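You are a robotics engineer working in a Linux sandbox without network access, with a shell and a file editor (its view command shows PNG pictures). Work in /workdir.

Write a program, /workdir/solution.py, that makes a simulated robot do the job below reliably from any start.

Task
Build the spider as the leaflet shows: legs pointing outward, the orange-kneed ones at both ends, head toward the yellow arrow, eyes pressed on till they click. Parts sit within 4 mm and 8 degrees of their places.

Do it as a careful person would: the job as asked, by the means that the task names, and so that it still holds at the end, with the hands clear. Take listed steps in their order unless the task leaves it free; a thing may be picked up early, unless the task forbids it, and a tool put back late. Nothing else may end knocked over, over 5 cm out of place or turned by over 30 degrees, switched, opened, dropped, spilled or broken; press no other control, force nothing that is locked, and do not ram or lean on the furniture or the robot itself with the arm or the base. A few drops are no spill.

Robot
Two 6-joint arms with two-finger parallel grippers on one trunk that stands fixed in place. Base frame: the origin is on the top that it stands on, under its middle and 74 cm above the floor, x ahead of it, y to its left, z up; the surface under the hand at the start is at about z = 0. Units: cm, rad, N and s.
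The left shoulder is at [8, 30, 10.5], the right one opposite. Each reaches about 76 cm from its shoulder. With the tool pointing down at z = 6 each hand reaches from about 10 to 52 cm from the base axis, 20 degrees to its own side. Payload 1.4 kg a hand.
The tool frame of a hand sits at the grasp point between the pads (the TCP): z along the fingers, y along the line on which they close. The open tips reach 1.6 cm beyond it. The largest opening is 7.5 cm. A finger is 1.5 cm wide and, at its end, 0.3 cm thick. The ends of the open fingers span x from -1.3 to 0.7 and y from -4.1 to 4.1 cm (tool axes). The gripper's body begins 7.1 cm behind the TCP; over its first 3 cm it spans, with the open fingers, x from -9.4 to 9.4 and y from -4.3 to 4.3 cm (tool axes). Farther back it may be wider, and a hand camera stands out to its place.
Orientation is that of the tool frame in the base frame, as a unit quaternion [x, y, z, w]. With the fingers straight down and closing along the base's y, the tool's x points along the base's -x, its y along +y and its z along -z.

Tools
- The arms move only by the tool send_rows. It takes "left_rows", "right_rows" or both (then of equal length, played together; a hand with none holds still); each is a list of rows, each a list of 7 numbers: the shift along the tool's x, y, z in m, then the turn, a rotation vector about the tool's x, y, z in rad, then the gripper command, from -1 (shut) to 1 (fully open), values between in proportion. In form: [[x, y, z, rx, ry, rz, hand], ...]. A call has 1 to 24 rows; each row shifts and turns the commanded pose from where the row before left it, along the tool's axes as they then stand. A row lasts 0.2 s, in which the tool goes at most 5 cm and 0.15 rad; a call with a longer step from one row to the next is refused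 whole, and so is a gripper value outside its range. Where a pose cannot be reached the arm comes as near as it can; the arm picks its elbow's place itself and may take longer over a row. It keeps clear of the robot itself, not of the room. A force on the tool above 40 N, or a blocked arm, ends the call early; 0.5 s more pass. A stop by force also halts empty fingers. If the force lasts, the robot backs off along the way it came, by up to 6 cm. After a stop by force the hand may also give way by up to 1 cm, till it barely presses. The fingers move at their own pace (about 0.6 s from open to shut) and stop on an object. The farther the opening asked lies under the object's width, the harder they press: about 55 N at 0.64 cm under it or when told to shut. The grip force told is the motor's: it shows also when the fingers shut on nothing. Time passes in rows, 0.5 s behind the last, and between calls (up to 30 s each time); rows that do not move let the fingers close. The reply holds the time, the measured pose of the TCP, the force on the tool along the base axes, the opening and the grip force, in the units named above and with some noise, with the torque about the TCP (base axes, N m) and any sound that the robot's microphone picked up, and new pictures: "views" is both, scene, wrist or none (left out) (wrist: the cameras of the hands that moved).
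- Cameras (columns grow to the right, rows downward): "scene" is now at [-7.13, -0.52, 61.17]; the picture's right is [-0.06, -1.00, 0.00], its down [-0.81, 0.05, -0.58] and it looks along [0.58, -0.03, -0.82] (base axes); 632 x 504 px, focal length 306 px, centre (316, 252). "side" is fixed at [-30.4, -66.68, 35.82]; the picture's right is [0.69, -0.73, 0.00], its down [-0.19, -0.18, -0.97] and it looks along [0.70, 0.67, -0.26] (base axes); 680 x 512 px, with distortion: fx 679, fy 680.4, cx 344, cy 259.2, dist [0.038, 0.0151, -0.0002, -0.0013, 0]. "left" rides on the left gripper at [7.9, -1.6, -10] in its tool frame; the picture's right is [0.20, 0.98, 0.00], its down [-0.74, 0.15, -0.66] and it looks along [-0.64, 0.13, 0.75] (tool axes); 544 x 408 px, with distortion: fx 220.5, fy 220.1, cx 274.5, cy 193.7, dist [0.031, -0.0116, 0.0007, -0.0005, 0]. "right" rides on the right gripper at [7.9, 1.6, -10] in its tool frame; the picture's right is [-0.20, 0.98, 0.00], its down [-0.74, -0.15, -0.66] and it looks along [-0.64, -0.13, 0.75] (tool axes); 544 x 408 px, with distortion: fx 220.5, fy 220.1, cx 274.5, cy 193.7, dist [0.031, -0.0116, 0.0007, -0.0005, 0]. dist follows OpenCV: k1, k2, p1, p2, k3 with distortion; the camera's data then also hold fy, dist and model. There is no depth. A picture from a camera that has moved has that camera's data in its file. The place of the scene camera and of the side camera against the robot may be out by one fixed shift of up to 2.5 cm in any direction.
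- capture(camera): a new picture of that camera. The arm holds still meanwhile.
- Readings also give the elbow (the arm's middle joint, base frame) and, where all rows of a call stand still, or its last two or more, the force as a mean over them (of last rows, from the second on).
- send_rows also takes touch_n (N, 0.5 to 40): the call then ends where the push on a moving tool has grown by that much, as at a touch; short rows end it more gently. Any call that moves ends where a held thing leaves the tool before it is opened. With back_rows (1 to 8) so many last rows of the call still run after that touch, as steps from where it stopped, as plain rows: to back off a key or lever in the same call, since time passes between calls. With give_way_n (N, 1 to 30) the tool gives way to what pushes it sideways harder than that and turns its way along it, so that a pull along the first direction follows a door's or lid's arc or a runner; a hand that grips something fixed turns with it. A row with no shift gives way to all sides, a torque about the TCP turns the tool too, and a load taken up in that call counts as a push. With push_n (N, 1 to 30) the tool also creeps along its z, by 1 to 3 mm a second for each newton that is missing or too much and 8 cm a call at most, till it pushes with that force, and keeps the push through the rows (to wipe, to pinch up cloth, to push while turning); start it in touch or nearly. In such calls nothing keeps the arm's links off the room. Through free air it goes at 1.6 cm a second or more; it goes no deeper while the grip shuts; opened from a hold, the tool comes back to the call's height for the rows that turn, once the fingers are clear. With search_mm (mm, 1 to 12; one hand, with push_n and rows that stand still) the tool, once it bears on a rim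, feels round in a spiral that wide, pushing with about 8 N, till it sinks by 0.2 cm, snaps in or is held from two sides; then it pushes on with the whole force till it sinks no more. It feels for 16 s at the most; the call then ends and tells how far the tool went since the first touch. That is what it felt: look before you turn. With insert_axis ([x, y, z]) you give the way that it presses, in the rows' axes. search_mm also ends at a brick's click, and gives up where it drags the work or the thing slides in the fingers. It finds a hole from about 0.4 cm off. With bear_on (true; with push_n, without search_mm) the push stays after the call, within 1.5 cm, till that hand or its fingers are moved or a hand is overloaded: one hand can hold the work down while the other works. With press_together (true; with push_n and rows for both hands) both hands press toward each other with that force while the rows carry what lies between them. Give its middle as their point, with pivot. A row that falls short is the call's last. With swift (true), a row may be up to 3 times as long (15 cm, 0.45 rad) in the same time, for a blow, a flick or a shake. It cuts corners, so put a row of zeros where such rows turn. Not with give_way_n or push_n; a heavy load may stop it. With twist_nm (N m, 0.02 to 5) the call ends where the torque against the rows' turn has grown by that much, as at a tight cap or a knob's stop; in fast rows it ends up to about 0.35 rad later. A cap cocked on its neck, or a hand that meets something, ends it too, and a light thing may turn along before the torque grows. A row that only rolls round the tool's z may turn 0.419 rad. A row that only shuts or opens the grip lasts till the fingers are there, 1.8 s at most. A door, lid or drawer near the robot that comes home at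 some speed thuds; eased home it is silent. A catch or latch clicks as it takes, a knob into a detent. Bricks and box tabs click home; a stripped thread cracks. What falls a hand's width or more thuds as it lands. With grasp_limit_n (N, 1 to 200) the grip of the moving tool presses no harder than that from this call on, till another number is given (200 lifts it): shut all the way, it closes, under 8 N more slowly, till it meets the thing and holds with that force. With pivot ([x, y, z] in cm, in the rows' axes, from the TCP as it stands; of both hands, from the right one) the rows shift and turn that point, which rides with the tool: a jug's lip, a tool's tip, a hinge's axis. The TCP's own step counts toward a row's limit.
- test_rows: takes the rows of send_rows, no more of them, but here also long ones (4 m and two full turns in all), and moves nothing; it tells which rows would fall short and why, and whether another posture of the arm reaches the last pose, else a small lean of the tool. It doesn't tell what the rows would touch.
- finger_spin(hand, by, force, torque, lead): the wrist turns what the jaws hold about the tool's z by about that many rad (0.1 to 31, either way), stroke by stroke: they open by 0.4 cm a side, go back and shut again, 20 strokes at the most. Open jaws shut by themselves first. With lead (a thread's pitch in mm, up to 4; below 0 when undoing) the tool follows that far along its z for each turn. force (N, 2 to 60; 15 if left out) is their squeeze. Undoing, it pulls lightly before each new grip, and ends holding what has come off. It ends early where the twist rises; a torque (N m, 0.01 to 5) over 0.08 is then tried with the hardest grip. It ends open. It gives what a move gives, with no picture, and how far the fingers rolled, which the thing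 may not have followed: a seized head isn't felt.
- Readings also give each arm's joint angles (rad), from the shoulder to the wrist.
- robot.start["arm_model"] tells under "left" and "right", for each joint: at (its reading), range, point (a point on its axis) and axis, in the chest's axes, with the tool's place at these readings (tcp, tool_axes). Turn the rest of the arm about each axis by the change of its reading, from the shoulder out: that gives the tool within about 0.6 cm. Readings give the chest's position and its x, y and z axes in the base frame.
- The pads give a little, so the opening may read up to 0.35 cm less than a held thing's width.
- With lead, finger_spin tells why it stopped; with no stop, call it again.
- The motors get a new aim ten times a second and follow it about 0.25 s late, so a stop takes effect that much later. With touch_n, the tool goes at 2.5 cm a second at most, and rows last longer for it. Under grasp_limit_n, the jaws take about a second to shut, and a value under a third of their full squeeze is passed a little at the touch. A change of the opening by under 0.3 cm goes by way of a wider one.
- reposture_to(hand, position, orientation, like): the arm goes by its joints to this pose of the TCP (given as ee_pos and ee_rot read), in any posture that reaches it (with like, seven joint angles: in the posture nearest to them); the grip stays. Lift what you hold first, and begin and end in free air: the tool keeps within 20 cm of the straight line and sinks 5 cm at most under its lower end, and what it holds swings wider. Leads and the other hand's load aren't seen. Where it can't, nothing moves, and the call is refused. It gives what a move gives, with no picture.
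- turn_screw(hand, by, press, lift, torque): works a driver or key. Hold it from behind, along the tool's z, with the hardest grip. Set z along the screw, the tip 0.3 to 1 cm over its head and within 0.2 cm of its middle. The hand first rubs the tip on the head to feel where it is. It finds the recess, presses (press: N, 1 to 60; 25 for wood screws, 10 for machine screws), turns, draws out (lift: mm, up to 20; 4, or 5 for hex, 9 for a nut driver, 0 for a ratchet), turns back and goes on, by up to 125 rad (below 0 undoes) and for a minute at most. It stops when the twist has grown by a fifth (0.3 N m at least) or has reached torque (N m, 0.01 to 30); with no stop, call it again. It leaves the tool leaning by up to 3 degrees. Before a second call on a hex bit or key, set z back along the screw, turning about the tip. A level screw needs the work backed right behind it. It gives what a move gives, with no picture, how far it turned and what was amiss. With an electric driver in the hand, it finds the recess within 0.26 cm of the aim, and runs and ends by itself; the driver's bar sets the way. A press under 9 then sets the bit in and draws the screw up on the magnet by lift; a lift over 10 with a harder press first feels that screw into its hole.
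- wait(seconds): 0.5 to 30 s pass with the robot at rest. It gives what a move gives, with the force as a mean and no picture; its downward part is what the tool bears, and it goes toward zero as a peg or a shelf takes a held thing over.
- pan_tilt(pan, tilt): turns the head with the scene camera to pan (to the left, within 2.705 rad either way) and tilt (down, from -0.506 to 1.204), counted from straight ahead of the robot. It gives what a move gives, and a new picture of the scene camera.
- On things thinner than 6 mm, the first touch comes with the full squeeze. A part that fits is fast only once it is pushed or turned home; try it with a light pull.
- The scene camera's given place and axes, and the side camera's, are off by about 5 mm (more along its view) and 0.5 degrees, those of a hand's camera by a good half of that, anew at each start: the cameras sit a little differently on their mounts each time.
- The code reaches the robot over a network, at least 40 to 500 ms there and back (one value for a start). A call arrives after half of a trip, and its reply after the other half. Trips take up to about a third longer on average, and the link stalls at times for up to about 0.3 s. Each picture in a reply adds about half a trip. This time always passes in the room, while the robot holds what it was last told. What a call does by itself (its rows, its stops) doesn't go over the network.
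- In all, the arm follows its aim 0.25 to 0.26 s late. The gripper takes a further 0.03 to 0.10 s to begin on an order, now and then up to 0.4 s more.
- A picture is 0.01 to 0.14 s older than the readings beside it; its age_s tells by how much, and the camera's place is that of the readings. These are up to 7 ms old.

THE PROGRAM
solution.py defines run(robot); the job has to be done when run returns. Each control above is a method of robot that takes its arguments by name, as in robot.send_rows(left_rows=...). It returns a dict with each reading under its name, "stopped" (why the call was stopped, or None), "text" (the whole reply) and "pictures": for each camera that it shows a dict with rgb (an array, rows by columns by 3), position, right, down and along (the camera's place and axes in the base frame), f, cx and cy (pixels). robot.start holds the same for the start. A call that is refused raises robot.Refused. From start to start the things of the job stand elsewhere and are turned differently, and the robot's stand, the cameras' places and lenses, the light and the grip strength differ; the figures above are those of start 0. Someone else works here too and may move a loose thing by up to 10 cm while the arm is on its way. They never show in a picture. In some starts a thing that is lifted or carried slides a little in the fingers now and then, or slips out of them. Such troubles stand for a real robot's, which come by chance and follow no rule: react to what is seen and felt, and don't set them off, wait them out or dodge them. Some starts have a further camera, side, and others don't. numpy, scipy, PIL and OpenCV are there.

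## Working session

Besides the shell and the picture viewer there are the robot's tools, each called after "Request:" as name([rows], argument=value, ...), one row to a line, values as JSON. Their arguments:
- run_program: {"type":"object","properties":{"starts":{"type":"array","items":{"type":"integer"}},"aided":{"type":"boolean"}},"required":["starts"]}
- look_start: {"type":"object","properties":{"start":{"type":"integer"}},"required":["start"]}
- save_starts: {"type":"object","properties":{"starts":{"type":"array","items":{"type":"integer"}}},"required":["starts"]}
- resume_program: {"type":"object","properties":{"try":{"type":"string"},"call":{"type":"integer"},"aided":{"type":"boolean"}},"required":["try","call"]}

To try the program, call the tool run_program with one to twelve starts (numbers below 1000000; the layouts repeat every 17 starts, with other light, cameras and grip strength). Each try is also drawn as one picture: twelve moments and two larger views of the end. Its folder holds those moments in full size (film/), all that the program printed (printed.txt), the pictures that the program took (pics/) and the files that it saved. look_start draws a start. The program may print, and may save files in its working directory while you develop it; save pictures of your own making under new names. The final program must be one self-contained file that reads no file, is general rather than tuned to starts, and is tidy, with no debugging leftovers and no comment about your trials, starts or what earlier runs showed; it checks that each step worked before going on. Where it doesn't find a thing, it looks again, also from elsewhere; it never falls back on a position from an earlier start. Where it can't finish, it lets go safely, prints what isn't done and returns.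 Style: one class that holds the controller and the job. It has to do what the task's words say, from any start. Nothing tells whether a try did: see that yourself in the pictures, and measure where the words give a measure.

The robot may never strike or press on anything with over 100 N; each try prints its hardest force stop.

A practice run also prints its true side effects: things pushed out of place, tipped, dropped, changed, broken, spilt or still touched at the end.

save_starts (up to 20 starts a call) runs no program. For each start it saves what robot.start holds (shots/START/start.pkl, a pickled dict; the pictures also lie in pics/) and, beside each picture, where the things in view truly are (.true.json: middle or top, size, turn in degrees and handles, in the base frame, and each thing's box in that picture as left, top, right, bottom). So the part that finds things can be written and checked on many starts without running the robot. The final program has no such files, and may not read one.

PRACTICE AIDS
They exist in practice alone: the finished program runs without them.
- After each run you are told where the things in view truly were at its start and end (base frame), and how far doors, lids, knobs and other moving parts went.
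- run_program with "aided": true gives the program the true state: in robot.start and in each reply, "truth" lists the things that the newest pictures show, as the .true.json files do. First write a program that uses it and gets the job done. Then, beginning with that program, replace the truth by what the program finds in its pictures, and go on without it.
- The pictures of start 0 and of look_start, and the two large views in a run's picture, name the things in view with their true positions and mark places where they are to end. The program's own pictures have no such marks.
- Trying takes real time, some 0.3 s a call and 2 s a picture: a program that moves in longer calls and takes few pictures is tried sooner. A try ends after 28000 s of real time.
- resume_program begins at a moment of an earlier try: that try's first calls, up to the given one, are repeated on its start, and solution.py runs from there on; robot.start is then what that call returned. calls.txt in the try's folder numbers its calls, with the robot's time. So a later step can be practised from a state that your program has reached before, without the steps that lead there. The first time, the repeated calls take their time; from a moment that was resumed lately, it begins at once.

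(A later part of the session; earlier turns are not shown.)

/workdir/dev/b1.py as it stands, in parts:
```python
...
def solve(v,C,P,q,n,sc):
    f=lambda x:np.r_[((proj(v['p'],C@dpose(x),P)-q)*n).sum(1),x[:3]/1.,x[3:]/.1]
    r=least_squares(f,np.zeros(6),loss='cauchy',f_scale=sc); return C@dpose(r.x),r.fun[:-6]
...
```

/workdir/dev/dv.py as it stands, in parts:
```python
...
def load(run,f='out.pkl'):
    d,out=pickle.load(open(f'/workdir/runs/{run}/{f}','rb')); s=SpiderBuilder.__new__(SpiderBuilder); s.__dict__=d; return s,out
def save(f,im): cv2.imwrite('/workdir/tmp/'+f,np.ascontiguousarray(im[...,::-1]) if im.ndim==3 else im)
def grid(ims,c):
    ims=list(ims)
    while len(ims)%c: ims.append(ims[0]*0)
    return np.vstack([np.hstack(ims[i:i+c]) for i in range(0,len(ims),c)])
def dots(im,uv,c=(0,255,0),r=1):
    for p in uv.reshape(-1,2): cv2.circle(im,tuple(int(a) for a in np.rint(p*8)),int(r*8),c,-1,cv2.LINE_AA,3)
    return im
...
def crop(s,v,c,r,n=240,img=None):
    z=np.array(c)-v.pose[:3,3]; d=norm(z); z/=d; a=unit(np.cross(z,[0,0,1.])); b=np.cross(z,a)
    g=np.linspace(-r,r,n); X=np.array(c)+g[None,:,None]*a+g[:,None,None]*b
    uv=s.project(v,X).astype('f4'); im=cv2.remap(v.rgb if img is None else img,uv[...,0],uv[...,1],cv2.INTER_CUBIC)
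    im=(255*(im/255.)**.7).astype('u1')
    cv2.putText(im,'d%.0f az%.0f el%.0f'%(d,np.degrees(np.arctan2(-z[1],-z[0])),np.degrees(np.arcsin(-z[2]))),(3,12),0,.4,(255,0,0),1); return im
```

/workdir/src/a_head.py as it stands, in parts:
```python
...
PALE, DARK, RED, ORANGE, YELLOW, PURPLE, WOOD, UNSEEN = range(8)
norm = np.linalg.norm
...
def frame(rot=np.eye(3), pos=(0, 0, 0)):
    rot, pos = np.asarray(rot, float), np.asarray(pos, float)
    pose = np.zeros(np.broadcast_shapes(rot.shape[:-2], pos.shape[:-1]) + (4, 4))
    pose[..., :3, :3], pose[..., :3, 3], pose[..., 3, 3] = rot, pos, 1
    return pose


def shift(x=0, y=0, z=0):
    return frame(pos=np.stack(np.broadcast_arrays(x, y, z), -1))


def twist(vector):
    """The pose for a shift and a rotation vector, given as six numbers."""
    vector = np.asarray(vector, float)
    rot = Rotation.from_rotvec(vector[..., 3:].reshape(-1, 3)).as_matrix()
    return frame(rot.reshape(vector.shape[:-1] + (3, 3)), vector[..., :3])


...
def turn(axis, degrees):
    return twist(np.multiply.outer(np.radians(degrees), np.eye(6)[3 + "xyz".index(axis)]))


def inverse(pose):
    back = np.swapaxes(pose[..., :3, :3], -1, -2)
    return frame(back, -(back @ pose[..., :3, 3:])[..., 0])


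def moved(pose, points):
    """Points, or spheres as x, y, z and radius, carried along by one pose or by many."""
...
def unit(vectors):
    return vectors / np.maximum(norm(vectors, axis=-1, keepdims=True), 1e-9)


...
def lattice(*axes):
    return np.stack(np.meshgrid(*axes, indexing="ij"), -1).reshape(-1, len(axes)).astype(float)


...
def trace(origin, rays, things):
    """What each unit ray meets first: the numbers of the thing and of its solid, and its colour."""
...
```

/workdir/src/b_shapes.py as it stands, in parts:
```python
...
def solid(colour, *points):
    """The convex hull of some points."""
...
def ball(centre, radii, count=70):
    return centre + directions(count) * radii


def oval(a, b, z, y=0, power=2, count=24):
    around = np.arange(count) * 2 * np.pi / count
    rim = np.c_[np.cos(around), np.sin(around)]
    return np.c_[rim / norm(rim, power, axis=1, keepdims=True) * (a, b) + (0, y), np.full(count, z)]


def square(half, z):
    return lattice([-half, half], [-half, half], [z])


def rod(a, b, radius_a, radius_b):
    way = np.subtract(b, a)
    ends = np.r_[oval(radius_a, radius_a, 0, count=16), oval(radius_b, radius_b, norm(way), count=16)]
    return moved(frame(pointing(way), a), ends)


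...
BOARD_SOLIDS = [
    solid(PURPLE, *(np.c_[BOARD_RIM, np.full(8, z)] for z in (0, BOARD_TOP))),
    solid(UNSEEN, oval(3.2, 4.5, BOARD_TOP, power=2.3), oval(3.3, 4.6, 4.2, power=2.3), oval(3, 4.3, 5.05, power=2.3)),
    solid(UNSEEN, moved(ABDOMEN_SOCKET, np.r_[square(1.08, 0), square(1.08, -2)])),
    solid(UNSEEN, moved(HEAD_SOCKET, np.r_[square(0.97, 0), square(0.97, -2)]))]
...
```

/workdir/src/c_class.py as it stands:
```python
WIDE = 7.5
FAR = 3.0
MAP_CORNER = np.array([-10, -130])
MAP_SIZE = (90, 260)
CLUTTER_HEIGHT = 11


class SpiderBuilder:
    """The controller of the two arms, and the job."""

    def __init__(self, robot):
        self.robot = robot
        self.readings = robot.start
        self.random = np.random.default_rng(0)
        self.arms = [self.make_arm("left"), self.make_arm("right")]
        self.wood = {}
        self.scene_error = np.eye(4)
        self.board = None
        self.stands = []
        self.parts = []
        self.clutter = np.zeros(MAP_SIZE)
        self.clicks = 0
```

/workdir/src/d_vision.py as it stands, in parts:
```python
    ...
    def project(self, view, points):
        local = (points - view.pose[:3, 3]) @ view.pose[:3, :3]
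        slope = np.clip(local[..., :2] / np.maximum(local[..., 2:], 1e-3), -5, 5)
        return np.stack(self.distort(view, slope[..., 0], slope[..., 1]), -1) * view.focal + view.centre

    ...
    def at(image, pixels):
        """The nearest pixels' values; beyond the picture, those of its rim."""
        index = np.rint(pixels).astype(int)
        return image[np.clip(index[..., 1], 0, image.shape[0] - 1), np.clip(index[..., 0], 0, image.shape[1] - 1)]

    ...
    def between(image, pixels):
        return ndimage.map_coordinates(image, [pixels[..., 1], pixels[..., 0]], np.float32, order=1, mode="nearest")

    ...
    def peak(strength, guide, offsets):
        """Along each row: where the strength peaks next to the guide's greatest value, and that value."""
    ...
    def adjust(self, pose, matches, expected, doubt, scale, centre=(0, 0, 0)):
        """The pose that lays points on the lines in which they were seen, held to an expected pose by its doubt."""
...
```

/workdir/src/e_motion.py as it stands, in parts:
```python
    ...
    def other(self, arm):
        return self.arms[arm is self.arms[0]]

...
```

View /workdir/tmp/a.png

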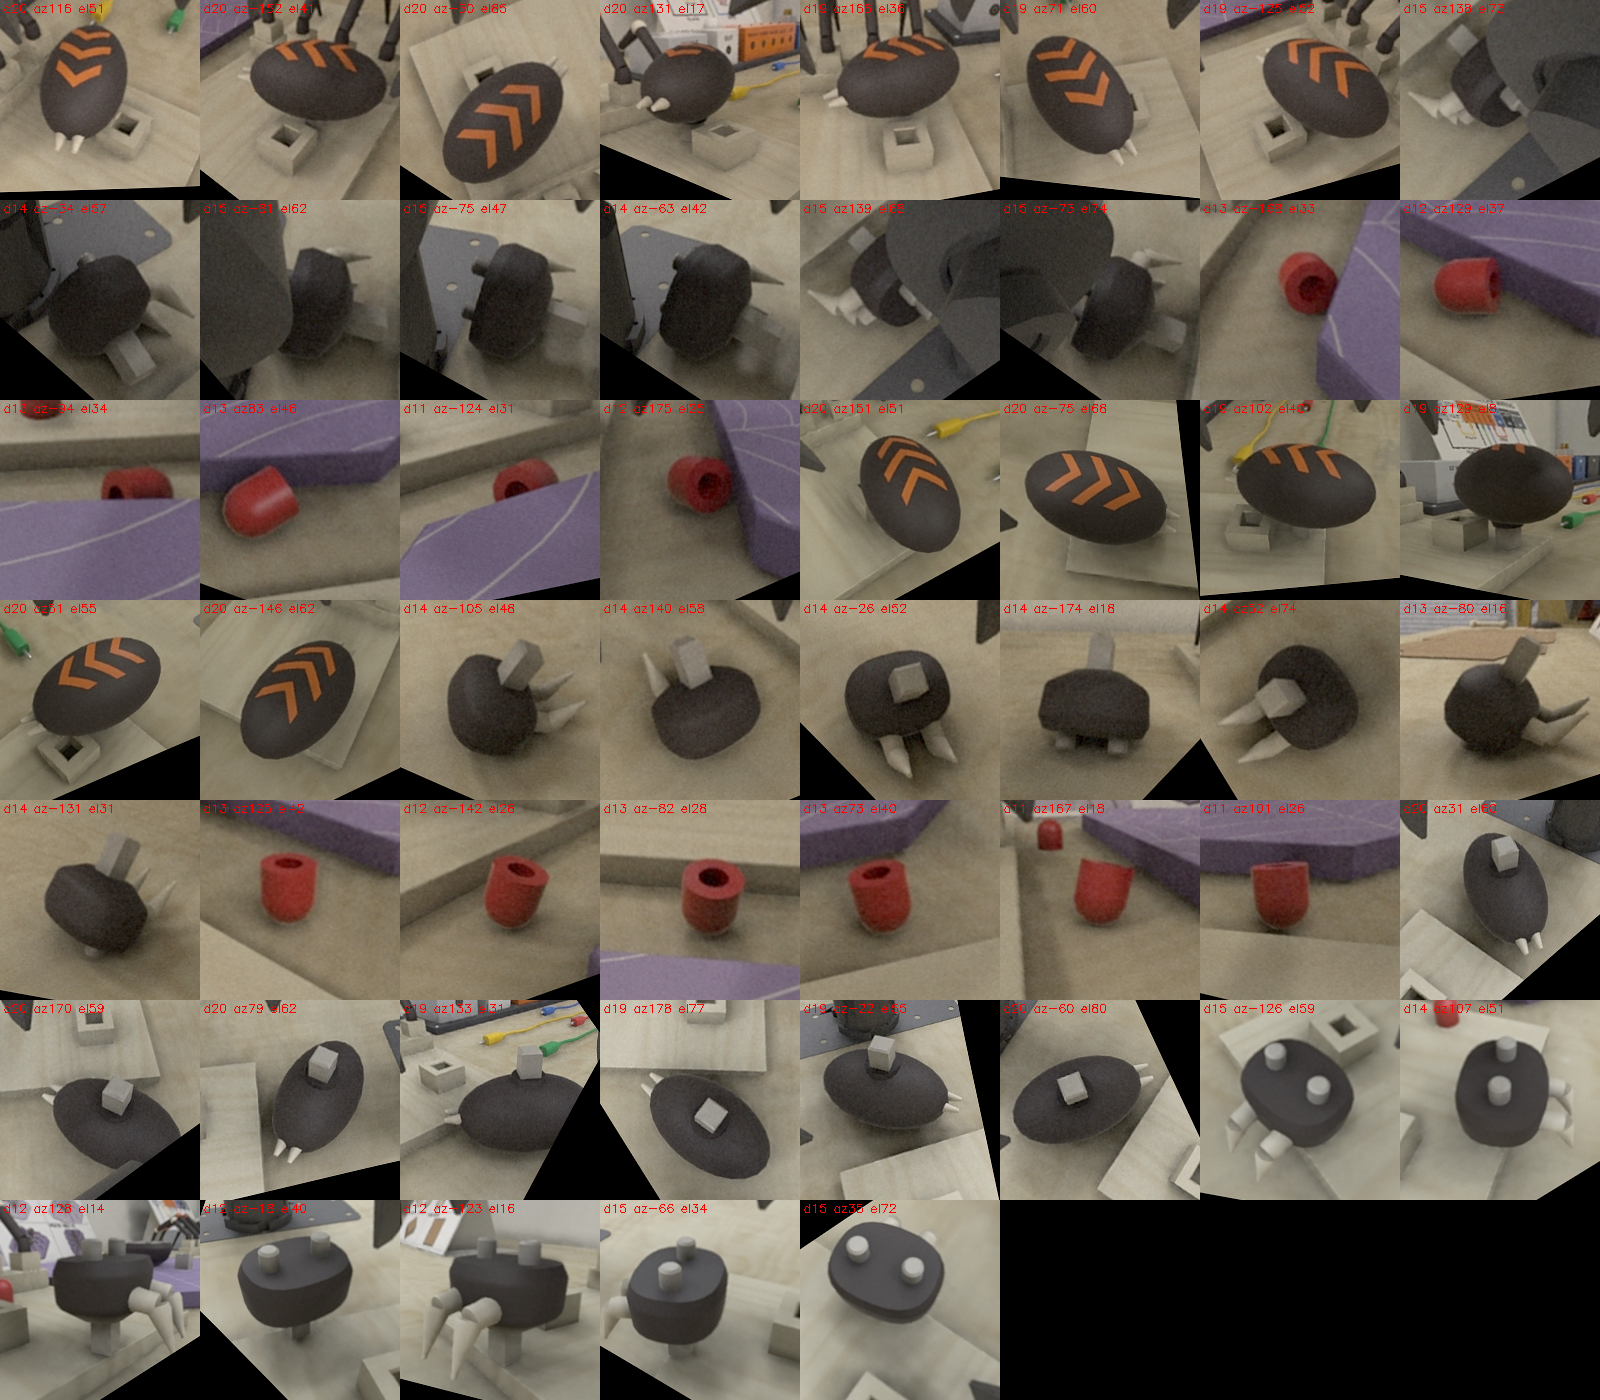

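```bash
cd /workdir/src && cat > f_parts.py <<'EOF'
    # ------------------------------------------------------------------------ seeing parts

    def surroundings(self, part):
        things = [(other.pose, other.shape.solids) for other in self.parts if other is not part]
        return things + [(self.board, BOARD_SOLIDS)] + [(stand, STAND_SOLIDS) for stand in self.stands]

    def outline(self, view, shape, pose):
        """Points on the outline of each solid of a shape, their outward normals in the picture and their solids."""
        points, normals, owners = [], [], []
        for number, piece in enumerate(shape.solids):
            pixels = self.project(view, moved(pose, piece.corners))
            ring = cv2.convexHull(pixels.astype(np.float32), returnPoints=False)[:, 0]
            ring = np.r_[ring, ring[0]]
            sides = np.diff(pixels[ring], axis=0)
            length = np.r_[0, np.cumsum(norm(sides, axis=1) + 1e-6)]
            count = int(np.clip(length[-1] / 3, 6, 70))
            places = (np.arange(count) + 0.5) * length[-1] / count
            points.append(np.stack([np.interp(places, length, column) for column in piece.corners[ring].T], -1))
            normals.append(unit(sides[np.searchsorted(length, places) - 1])[:, ::-1] * (1, -1))
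            owners.append(np.full(count, number))
        return np.vstack(points), np.vstack(normals), np.concatenate(owners)

    def showing_edges(self, view, part, pose):
        """The points of the outline where an edge must show, the colour on one side and the normal away from it."""
        points, normals, owners = self.outline(view, part.shape, pose)
        pixels = self.project(view, moved(pose, points))
        probes = np.r_[pixels - normals, pixels + 1.2 * normals, pixels + 3.5 * normals]
        things = [(pose, part.shape.solids)] + self.surroundings(part) + view.robot
        thing, piece, (inner, outer, farther) = trace(view.pose[:3, 3], self.rays(view, probes), things).reshape(3, 3, -1)
        usable = (thing[0] == 0) & (piece[0] == owners) & (self.at(view.labels, probes).reshape(3, -1) != UNSEEN).all(0)
        usable &= (outer != inner) & (farther != inner) & (outer != UNSEEN) & (farther != UNSEEN)
        usable &= (inner != PALE) | ((outer != WOOD) & (outer == farther))
        normals[inner == PALE] *= -1
        return points[usable], normals[usable], np.where(inner == PALE, outer, inner)[usable]

    def match_edges(self, view, pixels, normals, colours, reach):
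        """How far along its normal each point is from the edge of its colour, and whether there is such an edge."""
        offsets = np.arange(-reach - 3, reach + 3.1, 0.5)
        across = pixels[:, None] + offsets[:, None] * normals[:, None]
        same = (self.at(view.labels, across) == colours[:, None]).astype(float)
        ends = ndimage.correlate1d(same, np.r_[np.ones(4), np.zeros(3), -np.ones(4)] / 4, mode="nearest")
        profile = np.stack([self.between(view.rgb[..., k], across) for k in range(3)], -1)
        profile = np.concatenate([profile, 1.5 * np.diff(profile)], -1)
        steepness = norm(ndimage.gaussian_filter1d(profile, 1.4, axis=1, order=1), axis=-1)
        gaps, value = self.peak(steepness, np.maximum(ends - 0.3, 0) * np.sqrt(steepness), offsets)
        return gaps, value > 0.5

    def fit(self, part, pose, views, doubt=(2, 2, 2, 0.4, 0.4, 0.4), reaches=(7, 4, 2)):
        """Lays a part's outline on the edges in some pictures. Gives the pose and, for each picture, the
        numbers of the outline's points that met their edge and of those that should have."""
        expected = pose
        for reach in reaches:
            edges = [(view, *self.showing_edges(view, part, pose)) for view in views]
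            for _ in range(2):
                matches, tally = [], []
                for view, points, normals, colours in edges:
                    gaps, found = self.match_edges(view, self.project(view, moved(pose, points)), normals, colours, reach)
                    matches.append((view, points[found], normals[found], gaps[found]))
                    close = 0.8 + 0.07 * view.focal[0] / norm(view.pose[:3, 3] - pose[:3, 3])
                    tally.append(((found & (np.abs(gaps) < close)).sum(), len(found)))
                pose = self.adjust(pose, matches, expected, doubt, 0.5 + reach / 5, part.shape.centre)
        return pose, np.array(tally)

    def likeness(self, part, views, near):
        """A function that tells how well poses of a part near some point explain the colours; about 1 at best."""
        shape, sights = part.shape, []
        for view in views:
            distance = norm(view.pose[:3, 3] - near)
            middle = self.project(view, near)
            span = 1.3 * view.focal[0] * (shape.radius + 2) / distance
            step = max(2, int(span / 40))
            low = np.clip(middle - span, 0, view.labels.shape[::-1]).astype(int)
            cells = (np.clip(middle + span, 0, view.labels.shape[::-1]).astype(int) - low) // step
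            labels = view.labels.copy()
            if cells.min() > 0:
                rays = self.rays(view, low + step * (lattice(*map(np.arange, cells)) + 0.5))
                colour = trace(view.pose[:3, 3], rays, self.surroundings(part) + view.robot)[2].reshape(cells).T
                taken = ndimage.binary_dilation(~np.isin(colour, (WOOD, PURPLE))).repeat(step, 0).repeat(step, 1)
                patch = labels[low[1]:, low[0]:][:taken.shape[0], :taken.shape[1]]
                telling = (patch == RED) & ~ndimage.binary_dilation(colour == RED).repeat(step, 0).repeat(step, 1)
                patch[taken & ~telling] = UNSEEN
                sights.append((view, labels))

        def score(poses):
            total = np.zeros(len(poses))
            points, centres = moved(poses, shape.skin), moved(poses, shape.centre)
            for view, labels in sights:
                side = (((view.pose[:3, 3] - centres) @ poses[:, :3, :3])[:, 0] @ SIDES.T).argmax(1)
                worth = shape.worth[np.arange(len(shape.skin)), self.at(labels, self.project(view, points))]
                total += (shape.showing[side] * worth).sum(1) / len(sights)
            return total
        return score

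EOF
cat > b2_models.py <<'EOF'
STAND_BOXES = [(np.eye(4), (16, 8.5, 1.2)), (np.eye(4), (0.9, 7.2, 4.8))]
STAND_SOLIDS = [solid(WOOD, moved(pose, lattice(*[(-h, h) for h in half]))) for pose, half in STAND_BOXES]
EOF
sed -i '/^STAND_BOXES/d' x_collect.py; cat a_head.py b_shapes.py b2_models.py c_class.py d_vision.py e_motion.py f_parts.py x_collect.py > ../solution.py
cd ../dev; cat > m1.py <<'EOF'
from dv import *
def peg(h,L): return solid(PALE,square(h,0),square(h,-L+.15),square(h-.1,-L))
def head(p):
    S=[solid(DARK,*[oval(p['a%d'%i],p['b%d'%i],p['z%d'%i],p['y'],p['pw']) for i in range(5)]),peg(p['ph'],1.6)]
    for sx in(1,-1):
        m=np.array([sx,1,1])
        S+=[solid(PALE,np.r_[oval(p['sr'],p['sr'],2.4,count=16),oval(p['sr'],p['sr'],p['st']-.12,count=16),oval(p['sr']-.1,p['sr']-.1,p['st'],count=16)]+m*(p['sx'],p['sy'],0))]
        k=m*(p['kx'],p['ky'],p['kz'])
        S+=[solid(PALE,rod(m*(p['fx'],-1.4,p['fz']),k,p['r0'],p['r1'])),solid(PALE,rod(k,m*(p['tx'],p['ty'],p['tz']),p['r1'],.06))]
    return S
HEAD=dict(a0=1.3,b0=1.,z0=0,a1=2.05,b1=1.6,z1=.5,a2=2.3,b2=1.85,z2=1.2,a3=2.4,b3=1.9,z3=2.1,a4=2.2,b4=1.7,z4=2.6,y=0,pw=2.7,ph=.5,sr=.42,st=3.6,sx=1.25,sy=.2,fx=.95,fz=1.,kx=1.05,ky=-2.8,kz=.6,tx=.9,ty=-3.3,tz=-1.4,r0=.55,r1=.45)
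def abdomen(p):
    c=np.array([0,p['y'],p['z']]); R=np.array([p['a'],p['b'],p['c']])
    S=[solid(DARK,ball(c,R,300)),solid(DARK,oval(p['cr'],p['cr'],p['cz']),oval(p['cr'],p['cr'],1.2)),peg(p['ph'],1.6)]
    for sx in(1,-1):
        m=np.array([sx,1,1]); S+=[solid(PALE,rod(m*(p['s0x'],p['y']+4.2,p['s0z']),m*(p['s1x'],p['s1y'],p['s1z']),.42,.17))]
        for k in range(3):
            x,w=lattice(np.linspace(0,p['w%d'%k],5),[0,p['t']]).T; y=p['c%d'%k]-w-x*p['sl%d'%k]
            P=np.c_[x,y,R[2]*np.sqrt(np.maximum(1-(x/R[0])**2-(y/R[1])**2,0))+.03]; S+=[solid(ORANGE,c+P*m,c+P*m*.97)]
    return S
ABD=dict(y=0,z=3.1,a=2.9,b=4.8,c=2.6,cr=1.2,cz=0,ph=.62,s0x=.45,s0z=2.8,s1x=.6,s1y=5.6,s1z=2.6,t=.65,w0=1.7,w1=1.8,w2=1.4,c0=-.7,c1=1.1,c2=2.9,sl0=.75,sl1=.7,sl2=.85)
def eye(p):
    t=np.radians([0,20,40,60,78]); return [solid(RED,oval(p['r'],p['r'],0),oval(p['r'],p['r'],p['h']),*[oval(p['r2']*np.cos(a),p['r2']*np.cos(a),p['h']+p['d']*np.sin(a)) for a in t[1:]])]
EYE=dict(r=.82,h=1.1,d=.8,r2=.82)
def leg(p,col):
    hip=np.array([p['hx'],0,.6]);k=np.array([p['kx'],0,p['kz']]);a=np.array([p['ax'],0,p['az']]);f=np.array([p['fx'],0,p['fz']])
    return [solid(DARK,rod((0,0,0),(0,0,p['hz']),p['hr'],p['hr'])),solid(DARK,rod(hip,k,p['t0'],p['t1'])),solid(col,ball(k,p['kr'])),solid(DARK,rod(k,a,p['s0'],p['s1'])),solid(col,ball(a,p['ar'])),solid(DARK,rod(a,f,p['f0'],p['f1']),ball(f,p['f1'],20))]
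LONG=dict(hx=0,hz=.9,hr=.56,kx=5.0,kz=5.55,ax=10.8,az=2.6,fx=13.7,fz=-3.4,t0=.58,t1=.55,kr=.67,s0=.55,s1=.4,ar=.48,f0=.38,f1=.18)
SHORT=dict(LONG,kx=3.95,kz=4.35,ax=8.4,az=1.9,fx=11.)
def mk(S): return Record(shape=Record(solids=S,centre=np.mean([x.centre for x in S],0)))
def draw(s,v,part,pose,r,n=300):
    P,N,C=s.showing_edges(v,part,pose); c=moved(pose,part.shape.centre)[0]; im=crop(s,v,c,r,n)
    z=c-v.pose[:3,3]; d=norm(z); z/=d; a=unit(np.cross(z,[0,0,1.])); b=np.cross(z,a)
    f=lambda X:((X@np.c_[a,b])/(X@z)[:,None]*d/r+1)/2*(n-1)
    dots(im,f(moved(pose,s.outline(v,part.shape,pose)[0])-v.pose[:3,3]),(0,120,255),.5)
    if len(P):
        g,ok=s.match_edges(v,s.project(v,moved(pose,P)),N,C,2); ok&=abs(g)<1.5; uv=f(moved(pose,P)-v.pose[:3,3]); dots(im,uv[ok],r=.8); dots(im,uv[~ok],(255,0,255),.8)
    return im
def tune(build,p,items,fixed=(),iters=8):
    """items: list of [s,views,pose]"""
    keys=[k for k in p if k not in fixed]; p0=dict(p)
    for it in range(iters):
        part=mk(build(p)); alts=[mk(build(dict(p,**{k:p[k]+.01}))) for k in keys]; A=[];b=[];reach=6 if it<3 else 3
        for I in items:
            s,V,pose=I; pose=I[2]=s.fit(part,pose,V,reaches=(8,5,3) if it==0 else (3,))[0]; K=[];J=[];g_=[]
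            for vi,v in enumerate(V):
                P,N,C=s.showing_edges(v,part,pose)
                if len(P)<10: continue
                Pa,Na,O=s.outline(v,part.shape,pose); idx=cdist(P,Pa).argmin(1); O=O[idx]; sg=np.sign((N*Na[idx]).sum(1))
                uv=s.project(v,moved(pose,P)); g,ok=s.match_edges(v,uv,N,C,reach); w=ok/np.sqrt(1+(g/(reach/3))**2)
                def sup(pt):
                    out=np.zeros(len(P))
                    for j,x in enumerate(pt.shape.solids): m=O==j; out[m]=(s.project(v,moved(pose,x.corners))@Na[idx][m].T).max(0)
                    return out*sg
                s0=sup(part); K.append(np.array([(sup(a)-s0)/.01 for a in alts]).T*w[:,None])
                Jp=np.array([((s.project(v,moved(pose@twist(e*1e-4),P))-uv)*N).sum(1)/1e-4 for e in np.eye(6)]).T; Jv=np.zeros((len(P),2*len(V))); Jv[:,2*vi:2*vi+2]=N
                J.append(np.c_[Jp,Jv]*w[:,None]); g_.append(g*w)
            K=np.vstack(K);J=np.vstack(J);g=np.hstack(g_); A.append(K-J@np.linalg.lstsq(J,K,1e-6)[0]); b.append(g-J@np.linalg.lstsq(J,g,1e-6)[0])
        A=np.vstack(A);b=np.hstack(b); lam=15; d=np.linalg.solve(A.T@A+(lam+60)*np.eye(len(keys)),A.T@b+lam*np.array([p0[k]-p[k] for k in keys]))
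        for k,x in zip(keys,d): p[k]+=x
    print('rms',b.std().round(2),{k:round(float(x),2) for k,x in p.items()}); X=np.vstack([x.corners for x in build(p)]); print('bbox',X.min(0),X.max(0),np.ptp(X,axis=0))
    return mk(build(p))
def gather(name,runs,origin):
    out=[]
    for run in runs:
        s,o=load(run); s.parts=[]; s.stands=[]; tb=[t for t in o['truth'] if 'board' in t['name']][0]; D=shift(*(s.board[:2,3]-tb['centre'][:2]))
        for k in o:
            if k.startswith(name) and o[k]: out.append([s,o[k],D@o['P'+k]@shift(*origin)])
    return out
if __name__=='__main__':
    ims=[]
    I=gather('spider abdomen',['011_start3','011_start7','011_start12'],(0,-.4,-2.05)); c=shift(0,.4,2.05); best=[]
    for ax in 'xy': P,t=I[2][0].fit(mk(abdomen(ABD)),I[2][2]@c@turn(ax,180)@inverse(c),I[2][1]); best.append((t[:,0].sum(),P))
    I[2][2]=max(best,key=lambda b:b[0])[1]
    part=tune(abdomen,ABD,I,fixed=('cz',)); ims+=[draw(s,v,part,P,6.5) for s,V,P in I for v in (V[1],V[3],V[5])]
    I=gather('spider head',['011_start12','011_start7'],(0,.75,-1.0)); c=shift(0,-.2,1.3); best=[]; s,V,P=I[1]
    for yaw in range(0,360,30): Q,t=s.fit(mk(head(HEAD)),frame(pos=moved(P,(0,-.75,1))[0])@turn('z',yaw)@turn('x',-151)@inverse(c),V,reaches=(12,8,5,3)); best.append((t[:,0].sum(),Q))
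    I[1][2]=max(best,key=lambda b:b[0])[1]
    part=tune(head,HEAD,I,fixed=('z0',)); ims+=[draw(s,v,part,P,4) for s,V,P in I for v in V[1:]]; print(I[0][2])
    save('a.png',grid(ims[:20],5))
EOF
time python m1.py
```

```text
rms 0.32 {'y': -0.01, 'z': 2.94, 'a': 2.88, 'b': 4.81, 'c': 2.8, 'cr': 1.13, 'cz': 0.0, 'ph': 0.66, 's0x': 0.5, 's0z': 2.77, 's1x': 0.5, 's1y': 5.61, 's1z': 2.57, 't': 0.63, 'w0': 1.32, 'w1': 1.63, 'w2': 1.32, 'c0': -0.8, 'c1': 1.06, 'c2': 2.83, 'sl0': 0.91, 'sl1': 0.77, 'sl2': 0.86}
bbox [-2.87 -4.79 -1.6 ] [2.88 5.64 5.75] [ 5.76 10.42  7.35]
rms 0.35 {'a0': 1.14, 'b0': 0.96, 'z0': 0.0, 'a1': 2.21, 'b1': 1.76, 'z1': 0.71, 'a2': 2.33, 'b2': 1.79, 'z2': 1.03, 'a3': 2.39, 'b3': 1.9, 'z3': 2.15, 'a4': 2.16, 'b4': 1.72, 'z4': 2.65, 'y': 0.02, 'pw': 2.71, 'ph': 0.53, 'sr': 0.39, 'st': 3.51, 'sx': 1.16, 'sy': 0.03, 'fx': 1.23, 'fz': 1.05, 'kx': 1.07, 'ky': -2.94, 'kz': 0.8, 'tx': 0.84, 'ty': -3.53, 'tz': -1.43, 'r0': 0.52, 'r1': 0.46}
bbox [-2.39 -3.59 -1.6 ] [2.39 1.91 3.51] [4.77 5.5  5.11]
[[ 0.19  0.98 -0.01 21.67]
 [-0.98  0.19 -0.   28.63]
 [-0.    0.01  1.    3.05]
 [ 0.    0.    0.    1.  ]]
real	0m10.533s
user	0m17.401s
sys	0m0.164s
```

View /workdir/tmp/a.png

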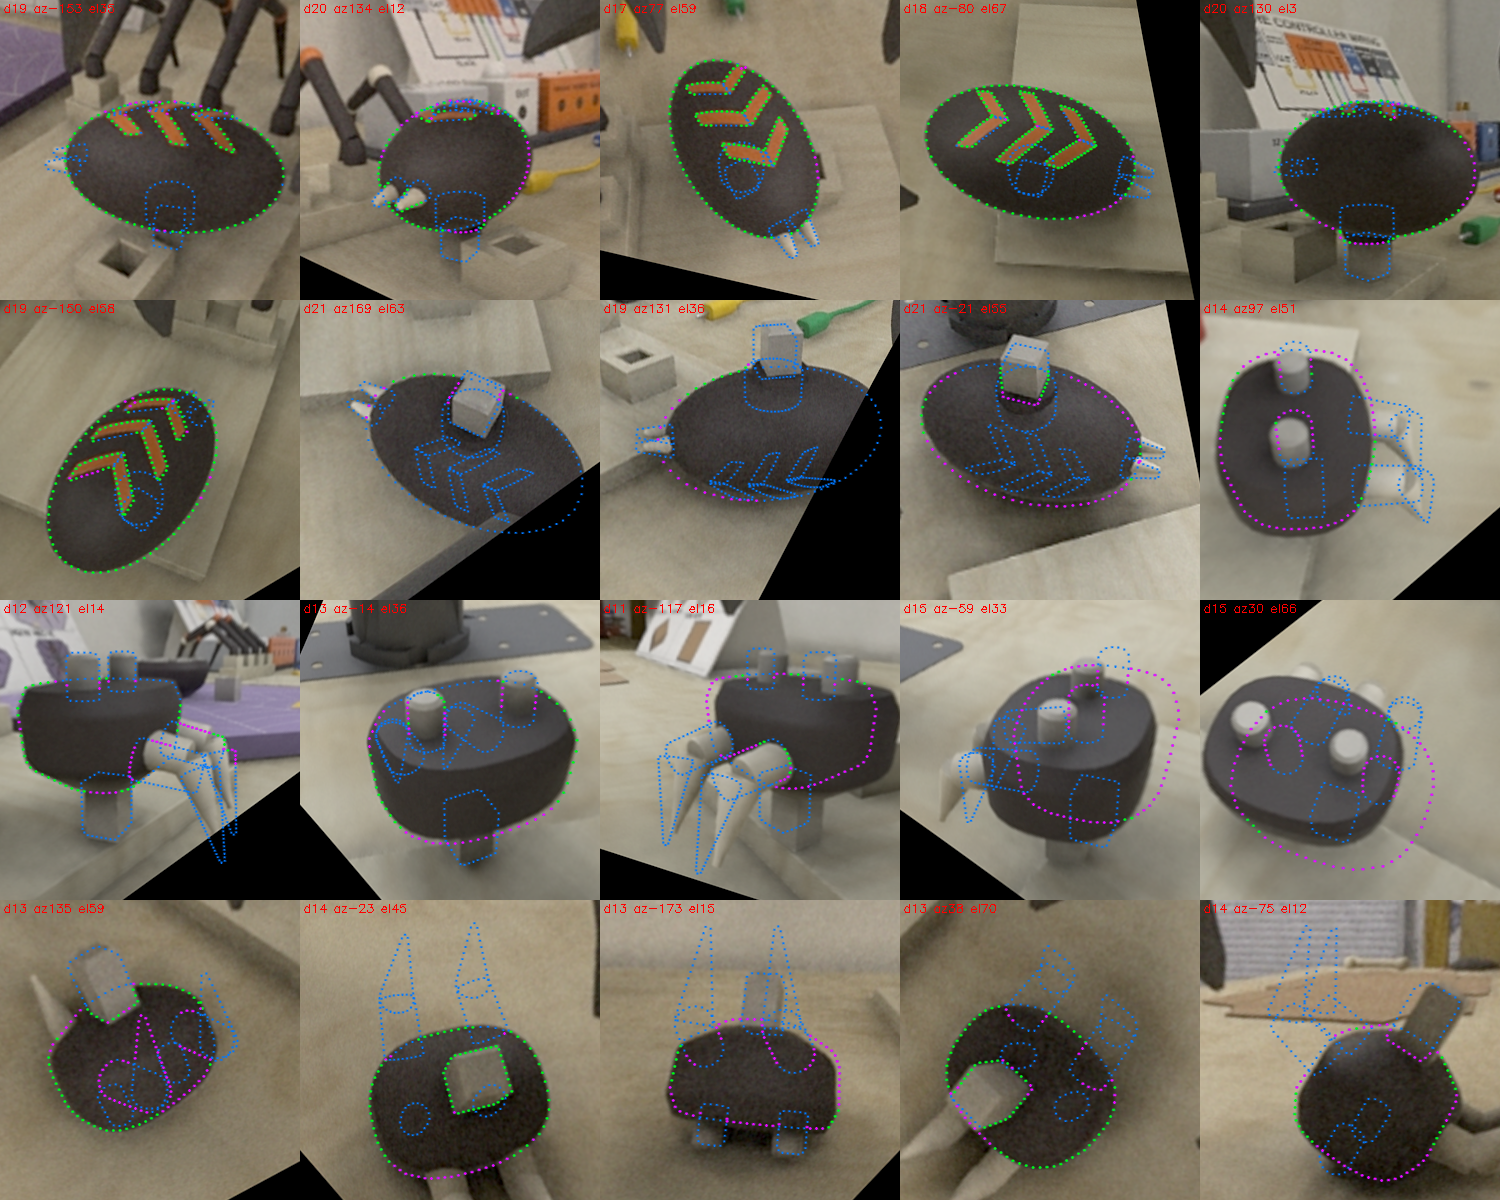

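```bash
cd /workdir; ls; ls src dev; wc -l src/*
```

```text
crop.py
dev
mont.py
pics
runs
shots
solution.py
src
start0
tmp
dev:
C0.pkl
C1.pkl
C2.pkl
C3.pkl
C4.pkl
C5.pkl
M.npy
b1.py
b2.py
b3.py
b4.py
b5.py
b6.py
b7.py
base.py
c1.py
c2.py
cal0.py
dv.py
e1.py
e2.py
e3.py
e4.py
e5.py
e6.py
ed.py
kin.py
lib0.py
m1.py
v1.py
v2.py
v3.py
v4.py
vis0.py
x2.py
x3.py
x4.py

src:
a_head.py
b2_models.py
b_shapes.py
c_class.py
d_vision.py
e_motion.py
f_parts.py
x_collect.py
  107 src/a_head.py
    2 src/b2_models.py
  101 src/b_shapes.py
   23 src/c_class.py
  250 src/d_vision.py
  272 src/e_motion.py
   93 src/f_parts.py
   56 src/x_collect.py
  904 total
```

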